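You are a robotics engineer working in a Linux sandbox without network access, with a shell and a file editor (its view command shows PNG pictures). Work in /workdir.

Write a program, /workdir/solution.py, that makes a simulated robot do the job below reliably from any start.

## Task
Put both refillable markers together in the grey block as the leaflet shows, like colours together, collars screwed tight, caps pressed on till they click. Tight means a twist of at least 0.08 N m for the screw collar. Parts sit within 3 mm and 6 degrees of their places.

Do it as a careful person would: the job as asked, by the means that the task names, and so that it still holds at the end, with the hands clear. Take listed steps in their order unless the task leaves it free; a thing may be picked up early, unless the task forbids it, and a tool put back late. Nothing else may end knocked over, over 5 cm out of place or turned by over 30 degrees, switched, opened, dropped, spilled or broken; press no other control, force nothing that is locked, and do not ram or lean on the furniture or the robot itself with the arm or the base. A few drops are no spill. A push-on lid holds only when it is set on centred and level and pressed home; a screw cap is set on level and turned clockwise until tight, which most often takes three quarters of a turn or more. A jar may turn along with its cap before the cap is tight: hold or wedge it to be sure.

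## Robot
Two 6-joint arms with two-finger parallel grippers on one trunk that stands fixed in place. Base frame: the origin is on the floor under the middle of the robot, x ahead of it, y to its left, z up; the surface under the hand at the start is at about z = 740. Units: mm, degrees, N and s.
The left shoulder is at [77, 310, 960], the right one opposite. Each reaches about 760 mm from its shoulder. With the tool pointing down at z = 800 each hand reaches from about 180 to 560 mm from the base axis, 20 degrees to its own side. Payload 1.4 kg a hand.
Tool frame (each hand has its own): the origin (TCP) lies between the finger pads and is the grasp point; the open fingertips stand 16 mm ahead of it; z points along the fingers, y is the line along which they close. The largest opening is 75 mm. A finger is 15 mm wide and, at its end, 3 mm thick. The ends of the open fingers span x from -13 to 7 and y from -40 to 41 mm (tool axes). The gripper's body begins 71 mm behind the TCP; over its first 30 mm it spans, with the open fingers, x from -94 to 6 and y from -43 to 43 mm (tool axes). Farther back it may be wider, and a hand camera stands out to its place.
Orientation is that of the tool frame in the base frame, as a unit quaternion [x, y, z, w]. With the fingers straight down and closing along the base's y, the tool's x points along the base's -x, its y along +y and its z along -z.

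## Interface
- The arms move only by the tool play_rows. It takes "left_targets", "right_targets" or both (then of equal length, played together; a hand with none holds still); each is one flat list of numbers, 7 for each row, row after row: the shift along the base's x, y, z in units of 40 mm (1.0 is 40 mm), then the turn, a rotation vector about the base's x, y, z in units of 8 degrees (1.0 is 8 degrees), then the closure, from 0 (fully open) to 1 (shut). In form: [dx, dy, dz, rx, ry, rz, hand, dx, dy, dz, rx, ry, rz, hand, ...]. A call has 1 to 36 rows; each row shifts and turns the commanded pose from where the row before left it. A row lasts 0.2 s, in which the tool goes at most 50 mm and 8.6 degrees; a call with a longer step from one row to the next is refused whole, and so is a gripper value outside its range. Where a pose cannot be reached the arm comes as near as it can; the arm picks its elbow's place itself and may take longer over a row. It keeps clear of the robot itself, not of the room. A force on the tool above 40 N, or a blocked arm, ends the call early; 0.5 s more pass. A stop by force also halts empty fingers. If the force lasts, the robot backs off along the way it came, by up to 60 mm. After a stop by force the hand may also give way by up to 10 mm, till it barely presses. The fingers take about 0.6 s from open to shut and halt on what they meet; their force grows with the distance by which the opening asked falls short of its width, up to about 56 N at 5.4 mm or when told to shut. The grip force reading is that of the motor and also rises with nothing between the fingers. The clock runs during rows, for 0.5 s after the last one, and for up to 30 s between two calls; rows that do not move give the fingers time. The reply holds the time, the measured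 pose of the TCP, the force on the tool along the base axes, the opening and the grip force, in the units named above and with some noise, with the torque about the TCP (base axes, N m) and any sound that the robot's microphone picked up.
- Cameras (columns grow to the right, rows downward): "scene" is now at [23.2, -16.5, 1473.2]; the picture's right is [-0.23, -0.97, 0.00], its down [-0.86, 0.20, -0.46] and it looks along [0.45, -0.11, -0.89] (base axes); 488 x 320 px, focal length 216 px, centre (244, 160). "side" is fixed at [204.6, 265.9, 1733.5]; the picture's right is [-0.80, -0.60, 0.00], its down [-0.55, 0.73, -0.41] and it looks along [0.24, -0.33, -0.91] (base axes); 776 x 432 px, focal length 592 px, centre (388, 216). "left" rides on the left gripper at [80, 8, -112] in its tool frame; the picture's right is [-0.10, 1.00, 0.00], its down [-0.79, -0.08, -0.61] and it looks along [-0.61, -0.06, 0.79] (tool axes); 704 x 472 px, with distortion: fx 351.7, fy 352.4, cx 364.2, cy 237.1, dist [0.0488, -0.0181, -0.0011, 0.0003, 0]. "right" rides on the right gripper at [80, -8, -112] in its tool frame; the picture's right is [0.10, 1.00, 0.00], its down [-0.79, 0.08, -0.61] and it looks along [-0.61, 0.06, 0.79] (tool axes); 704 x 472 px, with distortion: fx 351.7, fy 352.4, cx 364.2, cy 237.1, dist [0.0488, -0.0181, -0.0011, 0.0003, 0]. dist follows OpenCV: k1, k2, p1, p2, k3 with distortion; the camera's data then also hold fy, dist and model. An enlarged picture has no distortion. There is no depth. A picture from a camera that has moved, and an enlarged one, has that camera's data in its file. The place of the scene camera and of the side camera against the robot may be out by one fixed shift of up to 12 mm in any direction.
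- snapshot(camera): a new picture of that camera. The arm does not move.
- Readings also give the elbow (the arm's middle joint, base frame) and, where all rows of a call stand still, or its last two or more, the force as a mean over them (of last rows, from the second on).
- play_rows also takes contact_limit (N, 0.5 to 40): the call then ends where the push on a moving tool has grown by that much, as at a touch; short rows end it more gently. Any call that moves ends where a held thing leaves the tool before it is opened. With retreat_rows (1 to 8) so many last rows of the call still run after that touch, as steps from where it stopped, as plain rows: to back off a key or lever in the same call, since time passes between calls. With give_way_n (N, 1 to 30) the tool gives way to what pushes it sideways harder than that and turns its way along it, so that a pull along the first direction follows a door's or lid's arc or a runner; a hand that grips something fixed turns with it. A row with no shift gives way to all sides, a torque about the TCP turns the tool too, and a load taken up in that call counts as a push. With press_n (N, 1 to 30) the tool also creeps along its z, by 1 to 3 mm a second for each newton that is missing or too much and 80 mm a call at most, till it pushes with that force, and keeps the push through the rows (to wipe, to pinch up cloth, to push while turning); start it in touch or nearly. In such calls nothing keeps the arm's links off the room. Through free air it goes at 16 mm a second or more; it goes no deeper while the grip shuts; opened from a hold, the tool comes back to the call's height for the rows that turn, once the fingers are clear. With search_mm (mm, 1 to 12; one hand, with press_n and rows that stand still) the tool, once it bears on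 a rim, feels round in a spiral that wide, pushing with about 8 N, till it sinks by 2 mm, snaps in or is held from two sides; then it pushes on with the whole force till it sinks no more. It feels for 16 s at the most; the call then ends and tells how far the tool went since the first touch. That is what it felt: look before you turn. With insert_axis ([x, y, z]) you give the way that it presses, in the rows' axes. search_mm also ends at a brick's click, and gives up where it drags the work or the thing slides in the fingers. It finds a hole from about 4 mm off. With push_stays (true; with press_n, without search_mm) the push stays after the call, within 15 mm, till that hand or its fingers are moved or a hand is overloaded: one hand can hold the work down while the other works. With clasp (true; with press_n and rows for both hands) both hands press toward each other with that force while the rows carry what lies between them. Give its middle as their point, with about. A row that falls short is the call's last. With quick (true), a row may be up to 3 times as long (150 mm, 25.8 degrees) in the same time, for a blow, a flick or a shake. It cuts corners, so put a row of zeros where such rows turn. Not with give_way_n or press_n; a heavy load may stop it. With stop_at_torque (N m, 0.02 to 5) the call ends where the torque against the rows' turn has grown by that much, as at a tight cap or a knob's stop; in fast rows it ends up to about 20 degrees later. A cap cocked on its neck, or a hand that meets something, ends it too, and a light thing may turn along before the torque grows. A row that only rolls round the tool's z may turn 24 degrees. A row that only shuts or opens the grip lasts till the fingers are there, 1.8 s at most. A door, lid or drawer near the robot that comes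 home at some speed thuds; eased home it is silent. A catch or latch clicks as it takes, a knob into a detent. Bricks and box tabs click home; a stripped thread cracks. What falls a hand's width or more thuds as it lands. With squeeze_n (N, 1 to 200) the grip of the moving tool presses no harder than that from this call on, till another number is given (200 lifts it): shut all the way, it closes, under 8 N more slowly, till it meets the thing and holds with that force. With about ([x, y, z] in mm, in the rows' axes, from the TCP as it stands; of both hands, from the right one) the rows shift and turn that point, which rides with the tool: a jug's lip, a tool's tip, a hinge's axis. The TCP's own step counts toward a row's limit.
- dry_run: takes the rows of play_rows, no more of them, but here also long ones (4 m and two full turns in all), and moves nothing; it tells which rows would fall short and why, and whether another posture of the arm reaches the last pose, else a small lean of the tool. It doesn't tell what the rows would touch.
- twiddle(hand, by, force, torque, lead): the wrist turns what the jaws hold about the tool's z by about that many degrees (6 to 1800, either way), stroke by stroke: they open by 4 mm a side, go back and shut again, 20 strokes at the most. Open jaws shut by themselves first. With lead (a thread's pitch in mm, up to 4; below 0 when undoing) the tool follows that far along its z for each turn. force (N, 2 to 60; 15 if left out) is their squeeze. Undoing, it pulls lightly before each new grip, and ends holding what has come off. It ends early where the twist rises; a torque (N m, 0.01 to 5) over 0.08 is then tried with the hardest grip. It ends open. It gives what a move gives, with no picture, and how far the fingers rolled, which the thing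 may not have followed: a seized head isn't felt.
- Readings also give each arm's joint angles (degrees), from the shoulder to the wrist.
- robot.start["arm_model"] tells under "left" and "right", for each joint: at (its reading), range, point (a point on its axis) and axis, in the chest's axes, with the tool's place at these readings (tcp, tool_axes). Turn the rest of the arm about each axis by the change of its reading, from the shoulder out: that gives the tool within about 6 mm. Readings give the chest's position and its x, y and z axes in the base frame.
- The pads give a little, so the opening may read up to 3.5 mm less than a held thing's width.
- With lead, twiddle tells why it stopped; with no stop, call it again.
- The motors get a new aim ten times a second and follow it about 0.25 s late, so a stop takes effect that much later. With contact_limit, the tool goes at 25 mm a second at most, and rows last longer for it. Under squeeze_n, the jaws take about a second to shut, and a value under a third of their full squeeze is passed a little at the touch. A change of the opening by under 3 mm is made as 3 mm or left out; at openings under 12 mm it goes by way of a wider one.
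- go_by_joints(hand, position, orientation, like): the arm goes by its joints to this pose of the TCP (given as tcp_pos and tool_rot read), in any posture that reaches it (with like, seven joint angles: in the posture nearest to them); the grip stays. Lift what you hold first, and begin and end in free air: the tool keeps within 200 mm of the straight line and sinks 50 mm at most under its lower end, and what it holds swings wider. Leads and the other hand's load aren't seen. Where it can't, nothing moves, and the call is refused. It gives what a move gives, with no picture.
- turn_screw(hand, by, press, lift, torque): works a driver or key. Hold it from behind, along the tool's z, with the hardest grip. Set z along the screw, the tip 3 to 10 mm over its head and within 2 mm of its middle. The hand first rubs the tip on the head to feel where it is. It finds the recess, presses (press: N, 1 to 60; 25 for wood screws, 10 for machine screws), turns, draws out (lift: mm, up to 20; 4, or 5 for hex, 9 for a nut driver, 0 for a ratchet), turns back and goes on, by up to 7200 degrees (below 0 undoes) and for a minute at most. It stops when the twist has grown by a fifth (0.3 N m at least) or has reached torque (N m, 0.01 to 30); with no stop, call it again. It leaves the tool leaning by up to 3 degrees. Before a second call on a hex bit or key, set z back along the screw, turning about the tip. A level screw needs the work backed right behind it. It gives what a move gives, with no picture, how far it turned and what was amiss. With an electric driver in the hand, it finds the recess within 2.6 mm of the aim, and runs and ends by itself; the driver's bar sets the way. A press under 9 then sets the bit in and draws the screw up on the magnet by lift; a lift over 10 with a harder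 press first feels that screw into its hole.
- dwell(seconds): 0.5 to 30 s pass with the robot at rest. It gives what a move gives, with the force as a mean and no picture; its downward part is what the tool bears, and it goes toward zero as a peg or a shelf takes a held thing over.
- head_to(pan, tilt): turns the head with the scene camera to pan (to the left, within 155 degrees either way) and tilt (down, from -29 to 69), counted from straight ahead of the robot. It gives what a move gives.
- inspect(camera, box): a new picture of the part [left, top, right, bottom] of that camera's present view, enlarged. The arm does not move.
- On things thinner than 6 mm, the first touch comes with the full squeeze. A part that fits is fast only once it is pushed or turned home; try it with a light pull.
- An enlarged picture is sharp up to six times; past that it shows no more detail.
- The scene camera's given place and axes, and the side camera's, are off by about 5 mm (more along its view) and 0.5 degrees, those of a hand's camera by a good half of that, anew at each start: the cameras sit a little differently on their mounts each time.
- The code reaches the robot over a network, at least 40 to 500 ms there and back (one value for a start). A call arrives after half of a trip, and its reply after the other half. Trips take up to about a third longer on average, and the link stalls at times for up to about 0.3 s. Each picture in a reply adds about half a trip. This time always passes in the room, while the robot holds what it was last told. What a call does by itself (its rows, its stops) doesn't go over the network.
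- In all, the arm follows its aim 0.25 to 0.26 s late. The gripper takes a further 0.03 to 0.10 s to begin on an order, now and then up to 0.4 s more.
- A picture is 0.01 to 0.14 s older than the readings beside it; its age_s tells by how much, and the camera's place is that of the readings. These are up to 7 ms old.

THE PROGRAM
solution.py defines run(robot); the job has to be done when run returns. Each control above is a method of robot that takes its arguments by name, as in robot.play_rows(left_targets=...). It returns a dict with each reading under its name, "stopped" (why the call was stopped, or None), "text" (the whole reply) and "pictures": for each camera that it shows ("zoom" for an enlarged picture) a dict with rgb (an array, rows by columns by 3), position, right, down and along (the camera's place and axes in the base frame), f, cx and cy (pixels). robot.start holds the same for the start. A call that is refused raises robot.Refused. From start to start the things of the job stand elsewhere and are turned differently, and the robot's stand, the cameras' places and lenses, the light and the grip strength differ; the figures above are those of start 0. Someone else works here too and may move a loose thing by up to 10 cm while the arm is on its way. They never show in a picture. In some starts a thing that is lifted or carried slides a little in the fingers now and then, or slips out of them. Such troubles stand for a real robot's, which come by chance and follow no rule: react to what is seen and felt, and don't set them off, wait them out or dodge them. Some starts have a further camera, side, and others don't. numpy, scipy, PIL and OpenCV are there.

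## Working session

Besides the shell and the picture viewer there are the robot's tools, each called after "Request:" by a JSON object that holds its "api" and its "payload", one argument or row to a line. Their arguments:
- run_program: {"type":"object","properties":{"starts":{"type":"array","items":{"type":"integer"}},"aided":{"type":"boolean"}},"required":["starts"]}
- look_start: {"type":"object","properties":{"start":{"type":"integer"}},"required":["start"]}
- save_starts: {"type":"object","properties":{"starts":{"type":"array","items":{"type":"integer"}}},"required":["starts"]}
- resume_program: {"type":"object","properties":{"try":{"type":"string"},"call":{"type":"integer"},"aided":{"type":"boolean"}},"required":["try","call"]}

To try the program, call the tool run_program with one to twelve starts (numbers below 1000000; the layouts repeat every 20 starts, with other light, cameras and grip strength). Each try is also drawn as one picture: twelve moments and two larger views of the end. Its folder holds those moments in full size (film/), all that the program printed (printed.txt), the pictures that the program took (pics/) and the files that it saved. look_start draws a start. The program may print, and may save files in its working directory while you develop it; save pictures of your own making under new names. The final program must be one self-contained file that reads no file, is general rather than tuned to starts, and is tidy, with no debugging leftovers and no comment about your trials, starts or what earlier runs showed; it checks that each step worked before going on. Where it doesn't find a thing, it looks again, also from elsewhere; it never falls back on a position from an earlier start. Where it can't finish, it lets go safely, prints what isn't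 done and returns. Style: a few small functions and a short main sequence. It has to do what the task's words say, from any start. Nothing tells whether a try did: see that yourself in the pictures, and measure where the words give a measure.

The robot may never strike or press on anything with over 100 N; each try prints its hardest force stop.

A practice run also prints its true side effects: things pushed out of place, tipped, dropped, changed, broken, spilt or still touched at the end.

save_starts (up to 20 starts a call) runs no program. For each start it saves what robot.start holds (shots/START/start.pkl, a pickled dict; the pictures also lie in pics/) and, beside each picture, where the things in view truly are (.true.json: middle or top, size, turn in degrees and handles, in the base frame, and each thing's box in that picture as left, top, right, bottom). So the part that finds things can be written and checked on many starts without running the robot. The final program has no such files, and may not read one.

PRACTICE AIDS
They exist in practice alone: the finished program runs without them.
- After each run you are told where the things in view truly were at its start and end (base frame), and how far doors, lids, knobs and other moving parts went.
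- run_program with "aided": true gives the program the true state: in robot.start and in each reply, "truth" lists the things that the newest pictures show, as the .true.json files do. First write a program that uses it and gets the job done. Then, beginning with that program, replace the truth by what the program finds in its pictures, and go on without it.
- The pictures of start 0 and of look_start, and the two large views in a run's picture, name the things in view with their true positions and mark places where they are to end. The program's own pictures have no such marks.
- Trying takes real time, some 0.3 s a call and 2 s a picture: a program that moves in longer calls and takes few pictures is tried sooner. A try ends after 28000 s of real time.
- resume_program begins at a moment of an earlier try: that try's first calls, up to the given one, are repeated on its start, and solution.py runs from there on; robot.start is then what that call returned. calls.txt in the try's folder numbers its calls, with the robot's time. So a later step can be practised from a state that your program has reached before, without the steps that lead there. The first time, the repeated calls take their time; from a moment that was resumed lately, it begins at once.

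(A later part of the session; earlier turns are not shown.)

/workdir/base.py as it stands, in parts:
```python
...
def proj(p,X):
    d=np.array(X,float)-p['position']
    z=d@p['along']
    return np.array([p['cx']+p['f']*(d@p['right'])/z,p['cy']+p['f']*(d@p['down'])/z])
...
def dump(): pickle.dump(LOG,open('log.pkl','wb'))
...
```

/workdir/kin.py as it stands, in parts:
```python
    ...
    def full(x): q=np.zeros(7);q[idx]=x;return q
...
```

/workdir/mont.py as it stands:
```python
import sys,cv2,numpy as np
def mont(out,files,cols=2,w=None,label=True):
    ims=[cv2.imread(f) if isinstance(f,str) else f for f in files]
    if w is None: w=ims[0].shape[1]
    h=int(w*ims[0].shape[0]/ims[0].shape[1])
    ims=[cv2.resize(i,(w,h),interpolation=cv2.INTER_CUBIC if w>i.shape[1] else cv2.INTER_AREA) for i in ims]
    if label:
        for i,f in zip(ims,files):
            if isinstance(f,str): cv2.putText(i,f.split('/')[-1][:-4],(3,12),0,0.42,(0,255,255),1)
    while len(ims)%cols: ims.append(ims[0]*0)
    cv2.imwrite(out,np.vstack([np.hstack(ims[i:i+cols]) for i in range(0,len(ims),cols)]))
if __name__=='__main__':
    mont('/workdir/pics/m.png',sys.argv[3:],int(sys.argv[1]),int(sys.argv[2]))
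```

Request:
{"api": "run_program", "payload": {
  "starts": [3,8,10]
}}

```text
start 3: the program ran to its end; ended at 97 s after 90 calls; force stops 0; side effects: none; picture: runs/004_start3/film.png
truly, at the start (base frame, mm): marker barrel middle [610.0, 135.0, 792.0], turned -90.0 degrees; mixing ball middle [470.0, 230.0, 760.0], turned -90.0 degrees; paint valve middle [470.0, 130.0, 765.0], turned -90.0 degrees; foam ring middle [535.0, 205.0, 755.0], turned -90.0 degrees; felt nib middle [470.0, 180.0, 767.0], turned -90.0 degrees; marker barrel middle [610.0, -135.0, 792.0], turned -90.0 degrees; mixing ball middle [470.0, -230.0, 760.0], turned -90.0 degrees; paint valve middle [470.0, -130.0, 765.0], turned -90.0 degrees; foam ring middle [535.0, -205.0, 755.0], turned -90.0 degrees; felt nib middle [470.0, -180.0, 767.0], turned -90.0 degrees; screw collar middle [537.0, 135.0, 771.0], turned -90.0 degrees; marker cap middle [610.0, 210.0, 782.0], turned -90.0 degrees; screw collar middle [537.0, -135.0, 771.0], turned -90.0 degrees; marker cap middle [610.0, -210.0, 782.0], turned -90.0 degrees
truly, at the end (base frame, mm): marker barrel middle [610.0, 135.0, 792.0], turned -90.0 degrees; mixing ball middle [470.0, 230.0, 760.0], turned -90.0 degrees; paint valve middle [470.0, 130.0, 765.0], turned -90.0 degrees; foam ring middle [535.0, 205.0, 755.0], turned -90.0 degrees; felt nib middle [470.0, 180.0, 767.0], turned -90.0 degrees; marker barrel middle [610.0, -135.0, 792.0], turned -90.0 degrees; mixing ball middle [470.0, -230.0, 760.0], turned -90.0 degrees; paint valve middle [470.0, -130.0, 765.0], turned -90.0 degrees; foam ring middle [535.0, -205.0, 755.0], turned -90.0 degrees; felt nib middle [470.0, -180.0, 767.0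], turned -90.0 degrees; screw collar middle [537.0, 135.0, 771.0], turned -90.0 degrees; marker cap middle [610.0, 210.0, 782.0], turned -90.0 degrees; screw collar middle [537.0, -135.0, 771.0], turned -90.0 degrees; marker cap middle [610.0, -210.0, 782.0], turned -90.0 degrees; filling block middle [540.0, 0.0, 762.0], turned -90.0 degrees; marker ware board middle [540.0, 0.0, 749.0], turned -90.0 degrees
[-1.2, -0.8, -0.9] [27.8, 44.5, 0.0, 69.1, 34.4, 88.8, -2.1] 75.0 None []
right t 64.0 cmd [540. -45. 920.] err [-0.4  0.7 -1.8] [-0.11 -0.02  0.24] F [-0.2, 0.0, -1.8] [27.9, 43.4, 0.0, 61.9, 42.7, 88.8, -2.1] 75.0 None []
right t 65.6 cmd [540. -45. 880.] err [-0.2  0.9  1.3] [ 0.07 -0.23  0.28] F [1.7, 1.4, 0.1] [27.9, 44.3, 0.0, 68.8, 34.7, 88.8, -2.1] 75.0 None []
right t 68.2 cmd [540. -45. 860.] err [ 0.1  0.9 -0.1] [ 0.01  0.04 -0.23] F [-4.6, -1.4, -0.7] [24.2, 51.8, 0.0, 59.0, 45.6, 67.8, -40.8] 75.0 None []
right t 72.2 cmd [540. -45. 860.] err [0.  0.1 0.8] [ 0.3  -0.31  0.54] F [-6.3, -4.7, -0.6] [31.5, 49.8, 0.0, 62.8, 41.7, 110.3, 36.5] 75.0 None []
right t 73.8 cmd [540. -45. 820.] err [0.8 0.9 1.1] [ 0.   -0.16  0.  ] F [-2.3, -1.4, 0.8] [30.8, 50.7, 0.0, 70.7, 30.1, 105.9, 26.8] 75.0 None []
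right t 76.0 cmd [ 600. -135.  880.] err [-0.2 -0.3  0.9] [ 0.03 -0.16 -0.11] F [-4.8, -1.9, -0.9] [18.6, 51.2, 0.0, 56.3, 41.6, 99.9, 16.0] 75.0 None []
right t 78.2 cmd [ 600. -135.  880.] err [-0.4  0.4  0.2] [-0.03 -0.23 -0.23] F [-6.1, -1.5, -1.0] [15.8, 50.7, 0.0, 57.5, 40.3, 82.8, -12.0] 75.0 None []
right t 80.0 cmd [ 600. -210.  880.] err [-2.   0.4 -0.7] [-0.24  0.13 -0.29] F [1.7, 0.5, -0.4] [7.6, 46.5, 0.0, 64.9, 38.6, 78.7, -19.1] 75.0 None []
right t 82.2 cmd [ 537. -135.  840.] err [-0.8  0.3 -0.9] [-0.1   0.1   0.14] F [3.0, 0.9, -0.6] [18.0, 38.5, 0.0, 88.6, 21.5, 83.7, -10.4] 75.0 None []
right t 84.0 cmd [ 535. -205.  820.] err [-0.8  0.2 -0.2] [-0.19  0.22 -0.12] F [2.5, 0.1, -0.3] [9.3, 37.0, 0.0, 95.8, 17.1, 79.3, -17.8] 75.0 None []
right t 85.8 cmd [ 470. -230.  810.] err [-1.4  0.9 -1.4] [-0.05  0.14 -0.1 ] F [4.3, 1.1, -0.8] [7.2, 26.1, 0.0, 117.0, 7.2, 78.3, -19.6] 75.0 None []
right t 87.8 cmd [ 470. -180.  820.] err [-0.3  1.5  1.2] [-0.12 -0.19  0.46] F [-3.6, -2.4, 0.5] [17.4, 25.6, 0.0, 114.6, 7.7, 93.8, 5.8] 75.0 None []
right t 89.4 cmd [ 470. -130.  820.] err [-0.4  0.1 -0.2] [-0.04 -0.18  0.61] F [-5.1, -2.3, 0.9] [24.2, 28.9, 0.0, 109.6, 10.0, 97.3, 11.6] 75.0 None []
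right t 91.6 cmd [ 470. -130.  830.] err [0.2 0.2 0. ] [ 0.31 -0.02 -0.27] F [-4.5, -0.9, -0.6] [22.5, 39.5, 0.0, 85.2, 40.3, 87.9, -7.0] 75.0 None []
right t 93.8 cmd [ 440. -100.  860.] err [-0.6  0.5 -0.8] [-0.2   0.08  0.03] F [2.0, 0.8, 0.1] [29.5, 17.6, 0.0, 119.8, 3.1, 96.1, 7.1] 75.0 None []
right t 97.2 cmd [ 330. -330.  960.] err [-0.3  0.5 -0.4] [ 0.06 -0.04 -0.34] F [-0.5, 0.0, -2.1] [-6.6, -9.0, 0.0, 117.3, 51.6, 87.8, -6.0] 75.0 None []

start 8: the program ran to its end; ended at 72 s after 90 calls; force stops 0; side effects: none; picture: runs/004_start8/film.png
truly, at the start (base frame, mm): marker barrel middle [610.0, 135.0, 792.0], turned -90.0 degrees; mixing ball middle [470.0, 230.0, 760.0], turned -90.0 degrees; paint valve middle [470.0, 130.0, 765.0], turned -90.0 degrees; foam ring middle [535.0, 205.0, 755.0], turned -90.0 degrees; felt nib middle [470.0, 180.0, 767.0], turned -90.0 degrees; marker barrel middle [610.0, -135.0, 792.0], turned -90.0 degrees; paint valve middle [470.0, -130.0, 765.0], turned -90.0 degrees; foam ring middle [535.0, -205.0, 755.0], turned -90.0 degrees; felt nib middle [470.0, -180.0, 767.0], turned -90.0 degrees; screw collar middle [537.0, 135.0, 771.0], turned -90.0 degrees; marker cap middle [610.0, 210.0, 782.0], turned -90.0 degrees; screw collar middle [537.0, -135.0, 771.0], turned -90.0 degrees; marker cap middle [610.0, -210.0, 782.0], turned -90.0 degrees
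truly, at the end (base frame, mm): marker barrel middle [610.0, 135.0, 792.0], turned -90.0 degrees; mixing ball middle [470.0, 230.0, 760.0], turned -90.0 degrees; paint valve middle [470.0, 130.0, 765.0], turned -90.0 degrees; foam ring middle [535.0, 205.0, 755.0], turned -90.0 degrees; felt nib middle [470.0, 180.0, 767.0], turned -90.0 degrees; marker barrel middle [610.0, -135.0, 792.0], turned -90.0 degrees; mixing ball middle [470.0, -230.0, 760.0], turned -90.0 degrees; paint valve middle [470.0, -130.0, 765.0], turned -90.0 degrees; foam ring middle [535.0, -205.0, 755.0], turned -90.0 degrees; felt nib middle [470.0, -180.0, 767.0], turned -90.0 degrees; screw collar middle [537.0, 135.0, 771.0], turned -90.0 degrees; marker cap middle [610.0, 210.0, 782.0], turned -90.0 degrees; screw collar middle [537.0, -135.0, 771.0], turned -90.0 degrees; marker cap middle [610.0, -210.0, 782.0], turned -90.0 degrees; filling block middle [540.0, 0.0, 762.0], turned -90.0 degrees; marker ware board middle [540.0, 0.0, 749.0], turned -90.0 degrees
] F [-4.3, -2.5, -0.7] [27.8, 44.3, 0.0, 69.4, 34.3, 88.7, -2.0] 75.0 None []
right t 46.6 cmd [540. -45. 920.] err [-0.7  0.  -1.8] [0.03 0.02 0.17] F [-3.5, -1.8, -1.8] [27.7, 43.2, 0.0, 62.1, 42.6, 88.7, -2.0] 75.0 None []
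right t 47.7 cmd [540. -45. 880.] err [-0.4  0.1  1.7] [ 0.22 -0.16  0.07] F [1.3, 0.1, 1.6] [27.8, 44.0, 0.0, 69.3, 34.5, 88.7, -1.9] 75.0 None []
right t 49.7 cmd [540. -45. 860.] err [-0.2  0.5  0.7] [ 0.21 -0.44 -0.2 ] F [-4.5, -2.4, -0.6] [24.2, 51.0, 0.0, 60.4, 44.5, 67.8, -40.9] 75.0 None []
right t 53.2 cmd [540. -45. 860.] err [-0.5  0.6  0.2] [-0.03 -0.28  0.45] F [-6.2, -5.4, -1.0] [31.6, 50.2, 0.0, 62.2, 42.3, 110.6, 36.6] 75.0 None []
right t 54.3 cmd [540. -45. 820.] err [0.4 0.1 1.7] [-0.19 -0.16 -0.17] F [0.7, 0.4, 1.2] [30.8, 50.6, 0.0, 70.8, 30.2, 106.0, 26.8] 75.0 None []
right t 55.9 cmd [ 600. -135.  880.] err [ 0.2 -0.1  0.6] [-0.19 -0.27 -0.17] F [-6.0, -1.6, -0.7] [18.7, 51.3, 0.0, 56.2, 41.6, 100.1, 16.1] 75.0 None []
right t 57.5 cmd [ 600. -135.  880.] err [0.2 0.8 1.3] [-0.06 -0.23 -0.13] F [0.6, 1.0, 0.2] [15.8, 50.8, 0.0, 57.1, 40.6, 82.7, -12.0] 75.0 None []
right t 58.8 cmd [ 600. -210.  880.] err [-1.4  0.6 -1.5] [-0.13  0.12 -0.24] F [4.1, 0.8, 0.5] [7.6, 46.8, 0.0, 64.6, 38.8, 78.6, -19.2] 75.0 None []
right t 60.4 cmd [ 537. -135.  840.] err [-0.2  0.3 -1.5] [-0.03  0.12  0.28] F [4.9, 1.0, -0.2] [17.9, 38.7, 0.0, 88.5, 21.5, 83.5, -10.5] 75.0 None []
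right t 61.6 cmd [ 535. -205.  820.] err [-1.2  0.  -1.1] [-0.13  0.12 -0.24] F [2.2, 0.3, -0.4] [9.3, 37.0, 0.0, 96.1, 16.7, 79.4, -17.7] 75.0 None []
right t 62.9 cmd [ 470. -230.  810.] err [-0.1  0.6  0.3] [-0.13  0.01 -0.14] F [4.2, 0.4, -1.8] [7.1, 26.0, 0.0, 116.7, 7.5, 78.4, -19.6] 75.0 None []
right t 64.4 cmd [ 470. -180.  820.] err [-0.5  1.7  0.6] [-0.07 -0.07  0.25] F [-1.4, -0.4, 0.1] [17.4, 25.8, 0.0, 114.4, 8.0, 93.8, 6.1] 75.0 None []
right t 65.4 cmd [ 470. -130.  820.] err [-0.7  1.1  0.3] [ 0.02 -0.17  0.39] F [-3.0, -0.5, 0.6] [24.3, 28.9, 0.0, 109.6, 10.0, 97.3, 11.8] 75.0 None []
right t 67.1 cmd [ 470. -130.  830.] err [-0.5  1.   0.1] [ 0.12 -0.31 -0.08] F [-4.7, -2.3, 0.6] [22.6, 39.4, 0.0, 85.5, 39.9, 88.1, -7.0] 75.0 None []
right t 68.7 cmd [ 440. -100.  860.] err [-0.9  0.3 -0.7] [-0.12  0.05  0.19] F [2.2, 1.3, -1.7] [29.5, 17.5, 0.0, 119.8, 3.2, 96.1, 7.1] 75.0 None []
right t 71.5 cmd [ 330. -330.  960.] err [-0.1 -0.4  0. ] [-0.13 -0.17  0.09] F [-0.7, 0.0, -1.1] [-6.7, -9.0, 0.0, 117.3, 51.7, 87.8, -6.5] 75.0 None []

start 10: the program ran to its end; ended at 84 s after 90 calls; force stops 0; side effects: none; picture: runs/004_start10/film.png
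truly, at the start (base frame, mm): marker barrel middle [610.0, 135.0, 792.0], turned -90.0 degrees; mixing ball middle [470.0, 230.0, 760.0], turned -90.0 degrees; paint valve middle [470.0, 130.0, 765.0], turned -90.0 degrees; foam ring middle [535.0, 205.0, 755.0], turned -90.0 degrees; felt nib middle [470.0, 180.0, 767.0], turned -90.0 degrees; marker barrel middle [610.0, -135.0, 792.0], turned -90.0 degrees; mixing ball middle [470.0, -230.0, 760.0], turned -90.0 degrees; paint valve middle [470.0, -130.0, 765.0], turned -90.0 degrees; foam ring middle [535.0, -205.0, 755.0], turned -90.0 degrees; felt nib middle [470.0, -180.0, 767.0], turned -90.0 degrees; screw collar middle [537.0, 135.0, 771.0], turned -90.0 degrees; marker cap middle [610.0, 210.0, 782.0], turned -90.0 degrees; screw collar middle [537.0, -135.0, 771.0], turned -90.0 degrees; marker cap middle [610.0, -210.0, 782.0], turned -90.0 degrees; filling block middle [540.0, 0.0, 762.0], turned -90.0 degrees; marker ware board middle [540.0, 0.0, 749.0], turned -90.0 degrees
truly, at the end (base frame, mm): marker barrel middle [610.0, 135.0, 792.0], turned -90.0 degrees; mixing ball middle [470.0, 230.0, 760.0], turned -90.0 degrees; paint valve middle [470.0, 130.0, 765.0], turned -90.0 degrees; foam ring middle [535.0, 205.0, 755.0], turned -90.0 degrees; felt nib middle [470.0, 180.0, 767.0], turned -90.0 degrees; marker barrel middle [610.0, -135.0, 792.0], turned -90.0 degrees; mixing ball middle [470.0, -230.0, 760.0], turned -90.0 degrees; paint valve middle [470.0, -130.0, 765.0], turned -90.0 degrees; foam ring middle [535.0, -205.0, 755.0], turned -90.0 degrees; felt nib middle [470.0, -180.0, 767.0], turned -90.0 degrees; screw collar middle [537.0, 135.0, 771.0], turned -90.0 degrees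; marker cap middle [610.0, 210.0, 782.0], turned -90.0 degrees; screw collar middle [537.0, -135.0, 771.0], turned -90.0 degrees; marker cap middle [610.0, -210.0, 782.0], turned -90.0 degrees; filling block middle [540.0, 0.0, 762.0], turned -90.0 degrees; marker ware board middle [540.0, 0.0, 749.0], turned -90.0 degrees
19 0.07] F [6.3, 2.9, 0.3] [27.7, 44.6, 0.0, 68.7, 34.8, 88.6, -1.9] 75.0 None []
right t 55.3 cmd [540. -45. 920.] err [-0.2 -0.5 -2.1] [0.07 0.41 0.09] F [-4.1, -2.2, -2.2] [27.6, 43.6, 0.0, 61.5, 43.2, 88.5, -1.9] 75.0 None []
right t 56.6 cmd [540. -45. 880.] err [-0.1  0.   1.7] [0.17 0.06 0.09] F [3.2, 2.3, 0.1] [27.7, 44.4, 0.0, 68.4, 35.2, 88.6, -1.9] 75.0 None []
right t 58.9 cmd [540. -45. 860.] err [0.  0.5 0.5] [-0.13 -0.33 -0.34] F [-2.0, -1.2, 1.0] [24.3, 51.3, 0.0, 59.8, 45.0, 68.1, -40.8] 75.0 None []
right t 62.7 cmd [540. -45. 860.] err [ 0.1  0.1 -0.1] [ 0.15 -0.16  0.27] F [-5.7, -4.8, -1.3] [31.5, 50.3, 0.0, 62.1, 42.3, 110.4, 36.6] 75.0 None []
right t 64.1 cmd [540. -45. 820.] err [ 0.1 -0.2  0.9] [ 0.03 -0.05 -0.11] F [0.8, 0.4, 1.9] [30.7, 50.6, 0.0, 70.9, 30.2, 105.8, 26.8] 75.0 None []
right t 66.0 cmd [ 600. -135.  880.] err [ 0.5 -1.6  0.2] [-0.08 -0.05 -0.14] F [-8.3, -2.4, -1.0] [18.5, 51.5, 0.0, 55.9, 41.9, 99.8, 15.9] 75.0 None []
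right t 67.9 cmd [ 600. -135.  880.] err [ 0.7 -0.2  0.2] [-0.31 -0.04 -0.3 ] F [-5.0, -1.4, 0.2] [15.8, 51.3, 0.0, 56.4, 41.2, 82.9, -12.0] 75.0 None []
right t 69.4 cmd [ 600. -210.  880.] err [-0.8 -0.2 -1.2] [-0.41  0.31 -0.31] F [4.3, 0.6, 0.1] [7.6, 47.1, 0.0, 63.9, 39.3, 78.8, -19.2] 75.0 None []
right t 71.3 cmd [ 537. -135.  840.] err [-0.3  0.6 -1.2] [-0.28  0.31  0.1 ] F [2.5, 1.3, 0.1] [18.0, 38.8, 0.0, 88.0, 22.1, 83.8, -10.4] 75.0 None []
right t 72.7 cmd [ 535. -205.  820.] err [-0.8 -0.8 -1.5] [-0.41  0.31 -0.31] F [4.5, 1.8, -0.6] [9.3, 37.1, 0.0, 95.9, 17.0, 79.7, -17.6] 75.0 None []
right t 74.2 cmd [ 470. -230.  810.] err [-0.2 -0.8 -0.8] [-0.41  0.31 -0.31] F [3.5, 1.1, -1.3] [7.0, 26.2, 0.0, 116.6, 7.6, 78.5, -19.7] 75.0 None []
right t 75.9 cmd [ 470. -180.  820.] err [-0.4  0.3  0. ] [ 0.16 -0.16  0.31] F [-0.1, -1.0, 0.0] [17.2, 25.6, 0.0, 114.9, 7.4, 93.6, 5.8] 75.0 None []
right t 77.2 cmd [ 470. -130.  820.] err [-0.4  0.9  0.3] [ 0.12 -0.05  0.42] F [-2.1, -1.5, 1.1] [24.2, 29.0, 0.0, 109.4, 10.3, 97.2, 11.7] 75.0 None []
right t 79.1 cmd [ 470. -130.  830.] err [0.3 0.2 0. ] [-0.1  -0.01  0.02] F [-4.6, -1.4, -0.6] [22.6, 39.7, 0.0, 84.9, 40.5, 88.1, -7.2] 75.0 None []
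right t 81.0 cmd [ 440. -100.  860.] err [-0.1  0.2 -1.1] [ 0.07  0.24 -0.1 ] F [3.5, 1.6, -0.9] [29.3, 17.8, 0.0, 119.5, 3.3, 95.8, 7.3] 75.0 None []
right t 84.3 cmd [ 330. -330.  960.] err [-0.3  1.3  0. ] [ 0.04 -0.04 -0.23] F [2.6, -0.1, 1.5] [-6.4, -8.9, 0.0, 117.2, 51.8, 87.9, -5.9] 75.0 None []
```

```bash
cd /workdir; cat > t2.py <<'E'
import pickle,cv2,numpy as np,sys
from mont import mont
from base import proj
L=pickle.load(open(sys.argv[1]+'/log.pkl','rb'))
ims=[]
for i in map(int,sys.argv[2:]):
    p=list(L[i][3]['pictures'].values())[0];im=p['rgb'][...,::-1].copy()
    for c,h in (((540,0,774),(35,85)),((540,45,774),(16.5,16.5)),((540,-45,774),(16.5,16.5)),((540,0,750),(115,270))):
        C=np.array([np.array(c)+[a*h[0],b*h[1],0] for a,b in((1,1),(1,-1),(-1,-1),(-1,1),(1,1))])
        for a,b in zip(C,C[1:]):
            for t in np.linspace(0,1,40):
                X=a+t*(b-a)
                if (X-p['position'])@p['along']>10: cv2.circle(im,tuple(proj(p,X).astype(int)),1,(0,0,255),-1)
    ims.append(im[::-1,::-1].copy() if L[i][1]!='scene' else im)
print({k:v for k,v in p.items() if k!='rgb'})
mont('pics/m.png',ims,3,620)
E
python3 t2.py runs/004_start8 1 2 4 7 13 14 18 19 21
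```

```text
{'position': array([346.1, 209.9, 871.5]), 'right': array([0.26, 0.96, 0.05]), 'down': array([ 0.32, -0.14,  0.94]), 'along': array([ 0.91, -0.23, -0.35]), 'f': 359.8, 'cx': 364.0, 'cy': 237.3, 'age_s': 0.102}
```

View /workdir/pics/m.png

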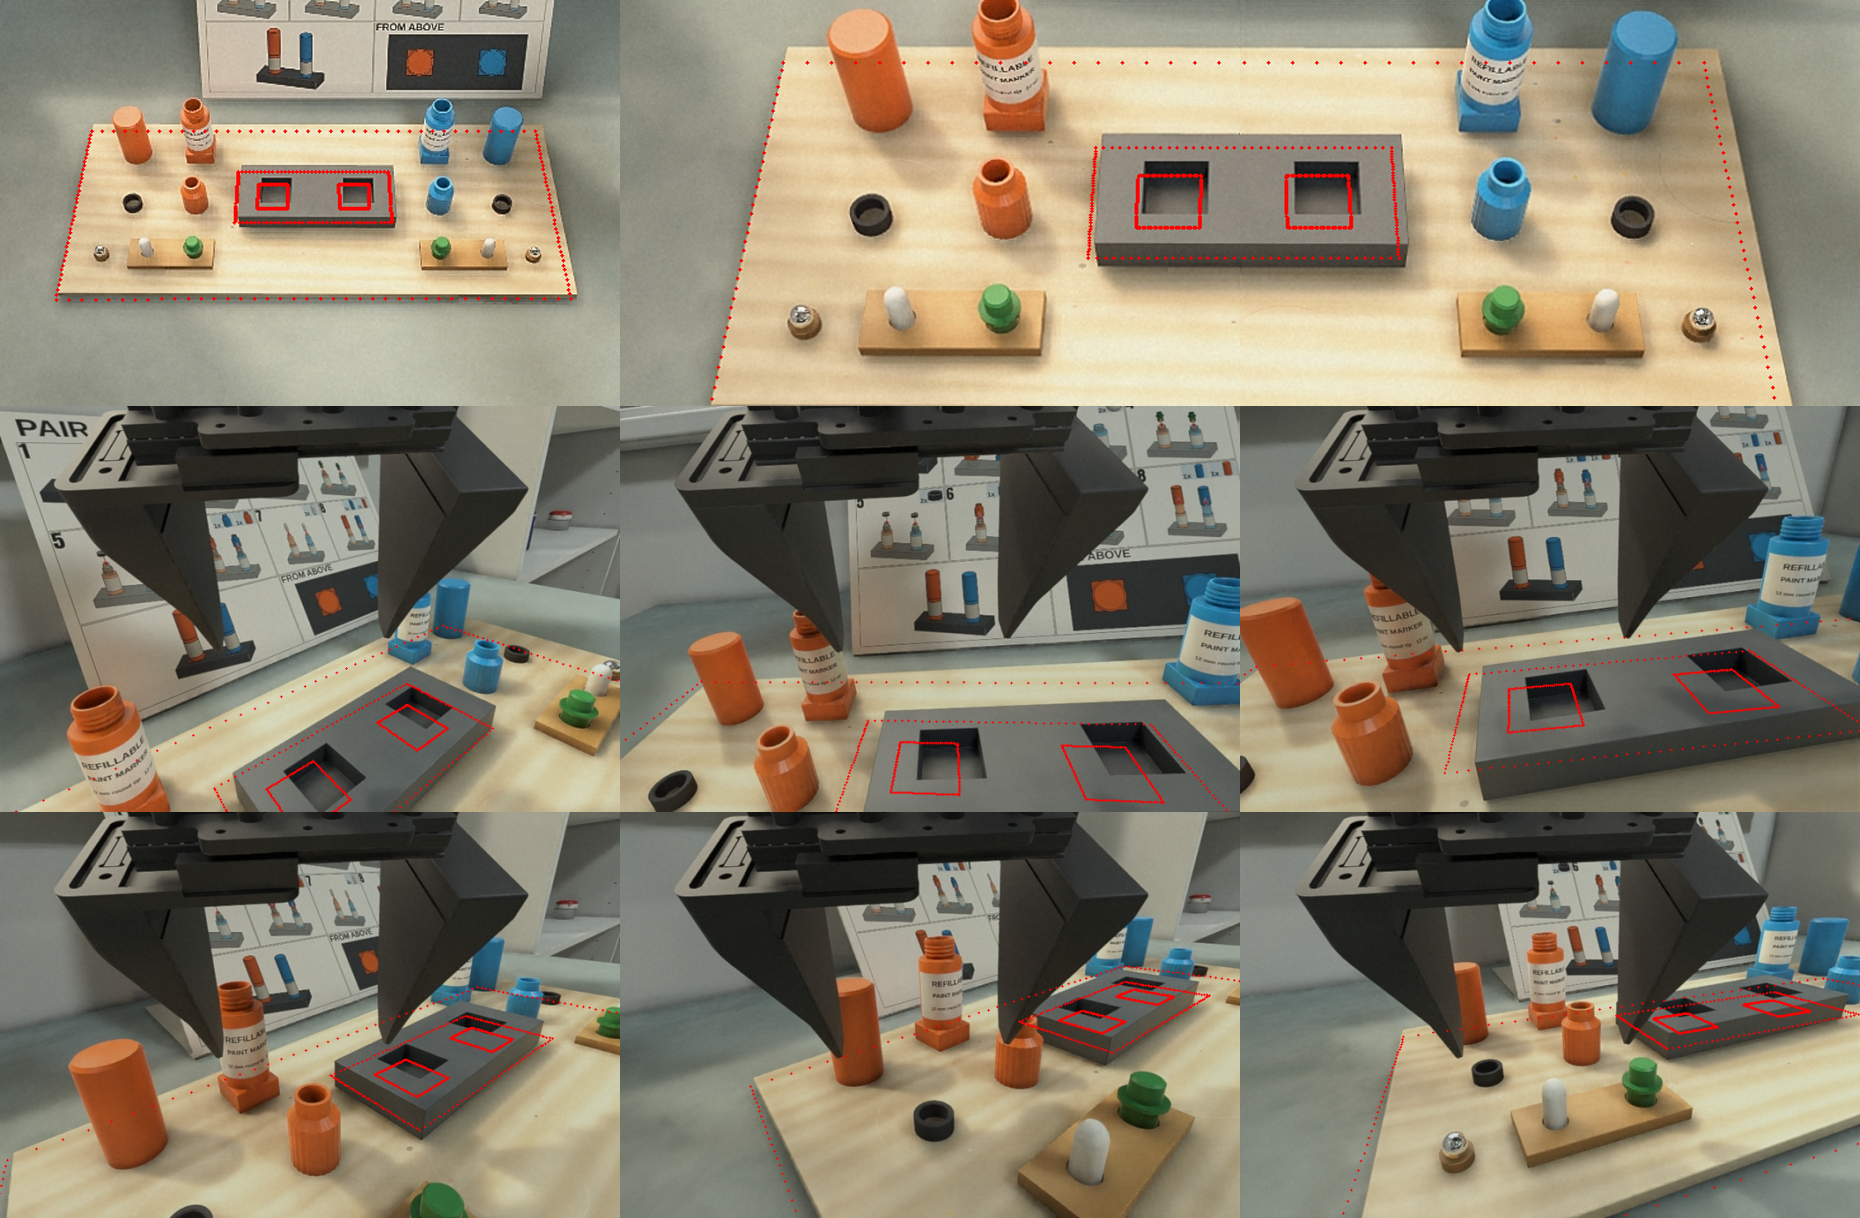

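```bash
cd /workdir; cat > vis.py <<'E'
import cv2
import numpy as np
from scipy.spatial.transform import Rotation as Rot
inv = np.linalg.inv
norm = np.linalg.norm

def frame(place=(0, 0, 0), turn=(0, 0, 0)):
    T = np.eye(4)
    T[:3, :3] = Rot.from_rotvec(turn, degrees=True).as_matrix()
    T[:3, 3] = place
    return T

def apply(T, points):
    return np.asarray(points, float) @ T[:3, :3].T + T[:3, 3]

def twist(T):
    return np.r_[T[:3, 3], Rot.from_matrix(T[:3, :3]).as_rotvec(degrees=True)]

def line(a, b, step):
    n = max(2, int(norm(b - a) / step))
    return a + (np.arange(n)[:, None] + .5) / n * (b - a), np.tile((b - a) / norm(b - a), (n, 1))

class Box:
    def __init__(self, half_x, half_y, z0, z1, y=0, hole=False, step=3):
        self.lo, self.hi = np.array([-half_x, y - half_y, z0], float), np.array([half_x, y + half_y, z1], float)
        self.hole, self.step = hole, step
    def edges(self, eye):
        out = []
        for k in range(3):
            i, j = (k + 1) % 3, (k + 2) % 3
            for u in (0, 1):
                for v in (0, 1):
                    a = self.lo.copy()
                    a[i], a[j] = (self.lo, self.hi)[u][i], (self.lo, self.hi)[v][j]
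                    b = a.copy(); b[k] = self.hi[k]
                    outline = ((eye[i] > a[i]) == u) != ((eye[j] > a[j]) == v)
                    if (k != 2 and a[2] == self.hi[2]) if self.hole else outline:
                        out.append(line(a, b, self.step))
        return out
    def hides(self, points, eye, grow):
        ray = eye - points + 1e-9
        a, b = (self.lo - grow - points) / ray, (self.hi + grow - points) / ray
        return (np.maximum(np.minimum(a, b).max(1), 0) < np.maximum(a, b).min(1)) & (not self.hole)

class Lathe:
    def __init__(self, profile, bore=0):
        self.r, self.z = np.array(profile, float).T
        self.bore = bore
    def edges(self, eye):
        r, z = np.r_[0, self.r, 0], np.r_[self.z[0], self.z, self.z[-1]]
        dr, dz = np.diff(r), np.diff(z)
        reach, bearing = np.hypot(*eye[:2]), np.arctan2(eye[1], eye[0])
        level = r[:-1] * dz + dr * (eye[2] - z[:-1])
        angle = np.linspace(0, 2 * np.pi, 60, endpoint=False)
        at = lambda rad, a, h: np.stack([rad * np.cos(a + bearing), rad * np.sin(a + bearing), h + 0 * a], -1)
        facing = reach * np.cos(angle) * dz[:, None] > level[:, None]
        out = []
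        for i in range(1, len(r) - 1):
            a = angle[facing[i - 1] != facing[i]]
            if dr[i-1]*dz[i]-dz[i-1]*dr[i] > 0:
                out.append((at(r[i], a, z[i]), at(1, a + np.pi / 2, 0)))
            if abs(level[i]) < reach * dz[i]:
                for a in np.arccos(level[i] / (reach * dz[i])) * np.array([-1, 1]):
                    out.append(line(at(r[i], a, z[i]), at(r[i + 1], a, z[i + 1]), 1.2))
        if self.bore and eye[2] > z[-1]:
            out.append((at(self.bore, angle, z[-1]), at(1, angle + np.pi / 2, 0)))
        return out
    def hides(self, points, eye, grow):
        ray = eye - points + 1e-9
        hidden = np.zeros(len(points), bool)
        for r0, r1, z0, z1 in zip(self.r, self.r[1:], self.z, self.z[1:]):
            if z1 - z0 > max(0,-2 * grow):
                ends = np.sort([(z0 - grow - points[:, 2]) / ray[:, 2], (z1 + grow - points[:, 2]) / ray[:, 2]], 0)
                t = np.clip(-(points * ray)[:, :2].sum(1) / (ray[:, :2] ** 2).sum(1), np.maximum(ends[0], 0), ends[1])
                p = points + t[:, None] * ray
                hidden |= (t > 0) & (np.hypot(p[:, 0], p[:, 1]) < np.interp(p[:, 2], [z0, z1], [r0, r1]) + grow)
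        return hidden

class Thing:
    def __init__(self, name, solids, pose):
        self.name, self.solids, self.pose = name, solids, pose
    def hides(self, points, eye, grow):
        back = inv(self.pose)
        return np.any([s.hides(apply(back, points), apply(back, eye), grow) for s in self.solids], 0)
    def edges(self, eye, others=()):
        local = apply(inv(self.pose), eye)
        points, tangents = map(np.vstack, zip(*[e for s in self.solids for e in s.edges(local)]))
        points, tangents = apply(self.pose, points), tangents @ self.pose[:3, :3].T
        seen = ~self.hides(points, eye, -.1)
        for other in others:
            if other is not self and other.name != 'board':
                seen &= ~other.hides(points, eye, 1.)
        return points[seen], tangents[seen]

class View:
    def __init__(self, picture):
        self.rgb = picture['rgb']
        self.f, self.centre = picture['f'], np.array([picture['cx'], picture['cy']]) - .5
        self.pose = frame(picture['position'])
        self.pose[:3, :3] = Rot.from_matrix(np.array([picture[k] for k in ('right', 'down', 'along')]).T).as_matrix()
        self.smooth = cv2.GaussianBlur(self.rgb.astype(np.float32), (0, 0), 1.)
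        self.blind = np.zeros(self.rgb.shape[:2], np.uint8)
        cv2.rectangle(self.blind, (0, 0), self.blind.shape[::-1], 1, 8)
    def project(self, points):
        p = apply(inv(self.pose), points)
        return self.centre + self.f * p[..., :2] / np.maximum(p[..., 2:], 1)
    def sample(self, image, pixels, outside=0):
        return cv2.remap(image, pixels.astype(np.float32), None, cv2.INTER_LINEAR, borderMode=cv2.BORDER_REPLICATE)
    def outline(self, things, others):
        points, tangents = map(np.vstack, zip(*[t.edges(self.pose[:3, 3], others) for t in things]))
        px = self.project(points)
        along = self.project(points + .01 * tangents) - px
        along /= norm(along, axis=1, keepdims=True) + 1e-12
        seen = self.sample(self.blind, px[None])[0] == 0
        return points[seen], px[seen], along[seen][:, ::-1] * [1, -1]
    def contrast(self, px, normal, reach):
        steps = np.arange(-reach - 1, reach + 2)
        across = px[:, None] + steps[:, None] * normal[:, None]
        along = (normal[:, ::-1] * [1, -1])[:, None]
        colour = np.mean([self.sample(self.smooth, across + k * along) for k in (-1.5, 0, 1.5)], 0)
        return norm(colour[:, 2:] - colour[:, :-2], axis=2)
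    def best_shift(self, px, normal, reach):
        far = int(1.5 * reach) + 1
        c = self.contrast(px, normal, far)
        c = cv2.blur(c / (c + 25), (3, 1))
        grid = np.mgrid[-reach:reach + 1, -reach:reach + 1].reshape(2, -1).T
        score = c[np.arange(len(px)), np.rint(grid @ normal.T).astype(int) + far].mean(1)
        return grid[score.argmax()]
    def match(self, px, normal, reach):
        c = self.contrast(px, normal, reach + 1)
        mid = c[:, 1:-1]
        peak = (mid >= c[:, :-2]) & (mid > c[:, 2:])
        i = (peak * mid / (mid + 25) * np.exp(-.7 * np.linspace(-1, 1, 2 * reach + 1) ** 2)).argmax(1)
        rows = np.arange(len(px))
        a, b, d = c[rows, i], c[rows, i + 1], c[rows, i + 2]
        return i - reach + np.clip(.5 * (a - d) / (a - 2 * b + d - 1e-6), -.5, .5), peak[rows, i] * b ** 2 / (b ** 2 + 100)

def fit(view, things, others, pivot, spread, reach):
    """The rigid motion that lays the things' outlines on the picture's edges."""
    start = [t.pose for t in things]
    x = np.zeros(6)
    motion = lambda x: pivot @ frame(x[:3], x[3:]) @ inv(pivot)
    for window in (0, 8, 6, 4, 3, 2, 2):
        points, px, normal = view.outline(things, others)
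        if len(px) < 10:
            quality = 0; break
        if window:
            off, trust = view.match(px, normal, window)
        else:
            off, trust = normal @ view.best_shift(px, normal, reach), np.full(len(px), .02)
        now = motion(x)
        J = np.stack([((view.project(apply(motion(x + d) @ inv(now), points)) - px) * normal).sum(1) / .01 for d in .01 * np.eye(6)], 1)
        step, prior = np.zeros(6), 1 / np.square(spread)
        for scale in (1, .6, .4, .25, .25):
            w = trust / (1 + ((off - J @ step) / (scale * (window or 1000))) ** 2) ** 2
            step = np.linalg.solve((J.T * w) @ J + np.diag(prior), (J.T * w) @ off - prior * x)
        x += step
        quality = np.mean((trust > .3) & (abs(off - J @ step) < 1))
        for t, pose in zip(things, start):
            t.pose = motion(x) @ pose
        view.dbg = (px + normal * (J @ step)[:, None], normal, off - J @ step, trust, points)
    for t, pose in zip(things, start):
        t.pose = pose
    return motion(x), quality
E
cat > geo.py <<'E'
from vis import *
PK=17
SH=dict(barrel=[Box(16,16,0,16,step=1.5),Lathe([(16,16),(16,68),(11,71),(11,84)],8.5)],ball=[Lathe([(6*np.sin(a),6-6*np.cos(a)) for a in np.linspace(.1,3.04,9)])],
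 valve=[Lathe([(7,0),(7,18),(10.5,18),(10.5,21),(6.5,21),(6.5,31)])],ring=[Lathe([(10.5,0),(10.5,10)],7.5)],collar=[Lathe([(14,0),(14,30),(9,34),(9,42)],6.5)],
 nib=[Lathe([(6,0),(6,27),(4,32),(1,33)])],cap=[Lathe([(17,0),(17,63),(15,65)])])
POS=dict(barrel=(610,135,750),ball=(470,230,754),valve=(470,130,750),ring=(535,205,750),collar=(537,135,750),nib=(470,180,750),cap=(610,210,750))
def world():
    block=Thing('block',[Box(35,85,0,24),Box(PK,PK,0,24,45,True,2),Box(PK,PK,0,24,-45,True,2)],frame((540,0,750)))
    board=Thing('board',[Box(115,270,-10,0,0,True,8)],frame((540,0,750)))
    return block,board,[Thing(k,SH[k],frame(np.array(POS[k])*[1,s,1])) for s in (1,-1) for k in POS]
def draw(v,flip=True,k=1):
    im=cv2.resize(v.rgb[...,::-1],None,fx=k,fy=k,interpolation=cv2.INTER_CUBIC)
    px,n,res,tr=v.dbg[:4]
    for p,r,t in zip(px,res,tr):
        cv2.circle(im,tuple((((p+.5)*k-.5)*16).astype(int)),14,(0,255,0) if t>.3 and abs(r)<1 else (0,0,255),-1,cv2.LINE_AA,4)
    return im[::-1,::-1].copy() if flip else im
def blind_open(v,hand):
    P=np.array([[0,472],[80,375],[255,190],[285,195],[290,360],[455,360],[450,170],[470,168],[680,360],[704,472]],float)
    if hand=='right': P[:,0]=728-P[:,0]
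    P=(P-[364,237])*v.f/352+v.centre
    cv2.fillPoly(v.blind,[P.astype(np.int32)],1);cv2.polylines(v.blind,[P.astype(np.int32)],True,1,int(16*v.f/352))
E
cat > t3.py <<'E'
import pickle,sys,time
from geo import *
from mont import mont
np.set_printoptions(suppress=True,precision=2,linewidth=200)
block,board,parts=world()
ims=[];out={}
for run in (3,8,10):
  L=pickle.load(open(f'runs/004_start{run}/log.pkl','rb'))
  for i,(tag,cam,box,r,rd) in enumerate(L):
    if tag!='c': continue
    v=View(r['pictures']['zoom']);blind_open(v,cam);read=v.pose.copy()
    t=time.time()
    for reach in (45,10):
        M,q=fit(v,[block,board],parts+[block],v.pose,[8,8,8,4,4,4],reach);v.pose=inv(M)@v.pose
    tcp=np.array(rd[cam+'_tcp_pos']);E=v.pose@inv(read)
    if run==8 or q<.6: print(run,i,cam,'q %.2f'%q,len(v.dbg[0]),'rms %.2f'%np.median(abs(v.dbg[2])),tcp,apply(E,tcp)-tcp,twist(E)[3:],'%.2fs'%(time.time()-t))
    out.setdefault((run,cam),[]).append((read,v.pose,q,rd))
    if run==8 and i in (5,7,13,15,19,21): ims.append(draw(v))
pickle.dump(out,open('reg.pkl','wb'))
mont('pics/m.png',ims,3,620)
E
python3 t3.py
```

```text
3 14 left q 0.23 335 rms 1.40 [540.6  45.3 821.1] [-2.67 -1.73  2.77] [-1.3   1.77 -0.67] 0.14s
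3 15 left q 0.22 63 rms 1.21 [599.9 135.7 881.3] [  4.86   1.84 -13.62] [0.02 4.5  2.04] 0.12s
3 17 left q 0.29 246 rms 1.32 [599.4 210.3 878.1] [4.82 8.13 0.94] [2.25 3.8  0.69] 0.13s
3 21 left q 0.38 278 rms 1.00 [470.6 179.8 819.7] [-4.6  20.22  5.28] [ 1.07 -3.07  6.99] 0.14s
3 22 left q 0.49 304 rms 0.65 [469.3 130.  819.6] [-0.97 13.83  0.94] [-2.35 -0.06  5.86] 0.14s
3 28 right q 0.45 304 rms 0.80 [539.6 -44.6 842.2] [-2.84  6.6  -3.52] [-0.03  2.7   0.93] 0.13s
3 35 right q 0.59 64 rms 0.09 [ 599.8 -135.3  880.9] [  1.86  -3.29 -12.31] [-2.92  4.36 -1.81] 0.11s
3 40 right q 0.45 141 rms 0.89 [ 468.6 -229.1  808.6] [  5.7  -13.89   0.03] [-1.9   1.28 -1.07] 0.12s
8 5 left q 0.87 299 rms 0.13 [459.2 130.9 900.4] [ 1.57  8.39 -2.2 ] [ 0.95  1.5  -2.18] 0.15s
8 6 left q 0.91 364 rms 0.18 [499.2 110.9 899.2] [-1.11  7.52 -1.29] [ 2.01  1.53 -1.74] 0.15s
8 7 left q 0.93 309 rms 0.21 [540.   45.  880.6] [ 0.7   9.58 -3.44] [ 2.15  1.49 -1.93] 0.13s
8 8 left q 0.87 299 rms 0.20 [539.9  45.  840.7] [ 0.13 10.08 -3.51] [ 2.17  1.56 -1.92] 0.14s
8 9 left q 0.94 319 rms 0.22 [539.5  44.3 876.9] [ 0.79 10.09 -3.89] [ 2.12  1.53 -1.91] 0.14s
8 10 left q 0.91 255 rms 0.16 [539.5  45.  917.8] [ 1.74  8.87 -5.75] [ 2.02  1.43 -2.02] 0.13s
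8 11 left q 0.92 310 rms 0.20 [539.6  45.5 881.4] [ 0.66  9.42 -3.01] [ 2.19  1.53 -1.91] 0.14s
8 12 left q 0.92 327 rms 0.16 [539.7  44.5 860.7] [ 3.37  5.87 -3.84] [ 1.11  0.88 -2.12] 0.14s
8 13 left q 0.95 280 rms 0.28 [539.5  44.7 859.5] [-1.37  9.25 -4.8 ] [ 2.12  2.24 -2.1 ] 0.14s
8 14 left q 0.77 321 rms 0.35 [539.8  44.9 820.8] [-2.49  7.91 -3.44] [ 2.53  2.14 -1.49] 0.14s
8 15 left q 1.00 73 rms 0.03 [600.7 135.1 880.1] [-1.42  7.1  -5.91] [ 1.82  1.98 -1.89] 0.11s
8 16 left q 0.61 283 rms 0.31 [599.9 134.9 879.8] [ -0.51 -16.1   -1.96] [ 1.85  1.97 -1.82] 0.13s
8 17 left q 0.54 309 rms 0.30 [598.9 210.5 878.2] [ -0.35 -13.52  -2.41] [ 1.3   2.04 -1.72] 0.13s
8 18 left q 0.88 282 rms 0.23 [535.9 134.8 838.5] [-2.55  9.84 -2.76] [ 1.67  1.74 -1.83] 0.13s
8 19 left q 0.86 252 rms 0.30 [534.1 205.8 818. ] [-0.97  5.61 -4.74] [ 1.11  1.27 -1.87] 0.14s
8 20 left q 0.83 139 rms 0.13 [469.6 229.8 808.7] [  3.79   2.43 -10.29] [-0.36  3.3  -2.93] 0.12s
8 21 left q 0.86 256 rms 0.27 [469.6 179.8 819.7] [-1.38  6.14 -3.89] [ 1.52  1.86 -2.24] 0.13s
8 22 left q 0.61 252 rms 0.65 [469.3 129.4 819.8] [ 1.48  9.03 -5.66] [ 0.49  4.17 -3.26] 0.13s
8 23 left q 0.86 243 rms 0.13 [470.1 130.2 830. ] [ 0.03  7.   -2.14] [ 1.    1.53 -2.37] 0.13s
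8 24 left q 0.83 321 rms 0.20 [439.1 100.4 858.7] [ 0.73  9.37 -6.15] [ 2.29  1.52 -2.13] 0.14s
8 25 right q 0.87 287 rms 0.12 [ 460.  -129.6  901.4] [ 4.85 -1.01 -0.57] [-1.84 -0.82  1.39] 0.14s
8 26 right q 0.93 388 rms 0.18 [ 499.3 -109.9  900.2] [ 2.83 -0.62  3.05] [-2.62 -0.46  0.58] 0.15s
8 27 right q 0.94 269 rms 0.16 [540.2 -44.4 881.2] [ 4.06 -0.88  0.86] [-2.22 -0.68  0.93] 0.15s
8 28 right q 0.44 297 rms 0.94 [539.5 -44.3 841.7] [ 0.44  1.64 -5.34] [-1.12  4.34  1.53] 0.14s
8 29 right q 0.94 282 rms 0.17 [539.1 -44.8 878.8] [ 3.7  -0.47  0.05] [-2.24 -0.63  0.94] 0.13s
8 30 right q 0.98 220 rms 0.09 [539.3 -45.  918.2] [ 3.41 -1.64  0.89] [-2.31 -0.46  0.84] 0.14s
8 31 right q 0.95 276 rms 0.17 [539.6 -44.9 881.7] [ 3.95 -0.74  0.36] [-2.24 -0.67  0.9 ] 0.13s
8 32 right q 0.98 326 rms 0.13 [539.8 -44.5 860.7] [ 4.34  3.49 -0.51] [-2.06 -1.19  1.07] 0.14s
8 33 right q 1.00 274 rms 0.13 [539.5 -44.4 860.2] [ 3.41 -5.32  0.37] [-1.66 -0.18  1.11] 0.14s
8 34 right q 0.97 303 rms 0.14 [540.4 -44.9 821.7] [ 2.68 -2.37  0.16] [-2.04 -0.3   1.12] 0.15s
8 35 right q 0.52 66 rms 0.15 [ 600.2 -135.1  880.6] [  1.22  -6.46 -15.12] [-4.51  6.43 -2.02] 0.11s
8 36 right q 1.00 224 rms 0.11 [ 600.2 -134.2  881.3] [ 3.76 -0.95  1.51] [-2.41 -0.18  0.79] 0.13s
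8 37 right q 0.96 200 rms 0.09 [ 598.6 -209.4  878.5] [ 4.93 -1.55 -1.31] [-2.1  -0.36  0.74] 0.13s
8 38 right q 0.48 285 rms 0.70 [ 536.8 -134.7  838.5] [-1.45  4.13 -4.62] [-1.63  4.44  1.57] 0.14s
8 39 right q 0.82 281 rms 0.20 [ 533.8 -205.   818.9] [ 4.88 -2.24  0.12] [-2.16 -0.47  0.62] 0.14s
8 40 right q 0.56 152 rms 0.77 [ 469.9 -229.4  810.3] [ 5.56 -3.32  0.72] [0.78 0.86 1.29] 0.12s
8 41 right q 0.87 260 rms 0.20 [ 469.5 -178.3  820.6] [ 4.34 -2.9   0.76] [-2.03 -0.16  0.9 ] 0.13s
8 42 right q 0.81 263 rms 0.27 [ 469.3 -128.9  820.3] [ 4.54 -3.21  0.62] [-1.89 -0.33  1.3 ] 0.13s
8 43 right q 0.85 217 rms 0.09 [ 469.5 -129.   830.1] [ 5.16 -0.97 -0.76] [-1.89 -0.71  1.52] 0.13s
8 44 right q 0.85 343 rms 0.16 [439.1 -99.7 859.3] [ 4.8  -2.88 -0.14] [-2.15 -0.44  0.77] 0.14s
10 6 left q 0.48 396 rms 0.51 [499.  109.9 899.2] [-0.04 24.06  5.65] [-0.59 -0.81  2.38] 0.15s
10 7 left q 0.45 300 rms 0.57 [539.4  45.6 880.3] [ 1.73 24.81  5.3 ] [-0.66 -0.71  2.65] 0.15s
10 8 left q 0.46 329 rms 0.35 [539.2  45.1 841.5] [ 2.41 26.31  3.48] [-1.17 -0.94  2.15] 0.17s
10 9 left q 0.45 303 rms 0.60 [539.5  45.8 878.6] [ 2.42 25.31  3.77] [-0.95 -0.76  2.38] 0.13s
10 10 left q 0.47 217 rms 0.36 [539.1  45.  919.3] [ 5.21 18.25 -3.15] [-0.63 -1.79  2.74] 0.13s
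10 11 left q 0.46 297 rms 0.60 [539.6  44.8 881.9] [ 2.43 25.14  5.16] [-0.59 -0.78  2.78] 0.13s
10 12 left q 0.56 341 rms 0.62 [540.   45.4 860.7] [-2.23  5.53  0.42] [-0.52 -0.92  1.71] 0.14s
10 13 left q 0.21 279 rms 1.22 [540.3  45.  860.7] [ 2.07 -6.63 -3.17] [0.65 3.33 0.54] 0.13s
10 15 left q 0.23 70 rms 0.97 [598.7 134.9 880.1] [  2.94   3.74 -11.6 ] [-0.72  4.54  2.23] 0.12s
10 16 left q 0.51 220 rms 0.29 [599.5 134.5 881.1] [ 4.53 24.96  2.11] [-1.32 -1.19  1.77] 0.13s
10 17 left q 0.58 170 rms 0.37 [599.2 210.2 879. ] [ 3.41  8.05 -4.62] [-0.09 -3.87  2.98] 0.14s
10 18 left q 0.53 346 rms 0.39 [536.5 134.6 839. ] [ 1.83 15.84  4.95] [-0.86 -0.89  2.12] 0.14s
10 20 left q 0.58 180 rms 0.33 [469.  230.5 809.4] [ 6.57  7.5  -1.37] [-0.73 -3.24  1.94] 0.13s
10 33 right q 0.33 278 rms 1.07 [540.1 -44.9 859.9] [ 10.17   4.9  -27.83] [ 2.61  9.94 -0.78] 0.13s
10 34 right q 0.26 311 rms 1.27 [540.1 -45.2 820.9] [ -6.28  14.91 -11.04] [ 1.85 -0.2   1.41] 0.13s
10 35 right q 0.31 72 rms 1.04 [ 600.5 -136.6  880.2] [-7.47 -0.68 -6.13] [-0.91  1.64  0.45] 0.11s
10 42 right q 0.46 295 rms 0.73 [ 469.6 -129.1  820.3] [ 1.07 -7.51  3.38] [ 3.11 -5.31  0.08] 0.14s
10 43 right q 0.56 255 rms 0.27 [ 470.3 -129.8  830. ] [-8.45 28.79 10.51] [ 0.98 -4.26 -0.94] 0.12s
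```

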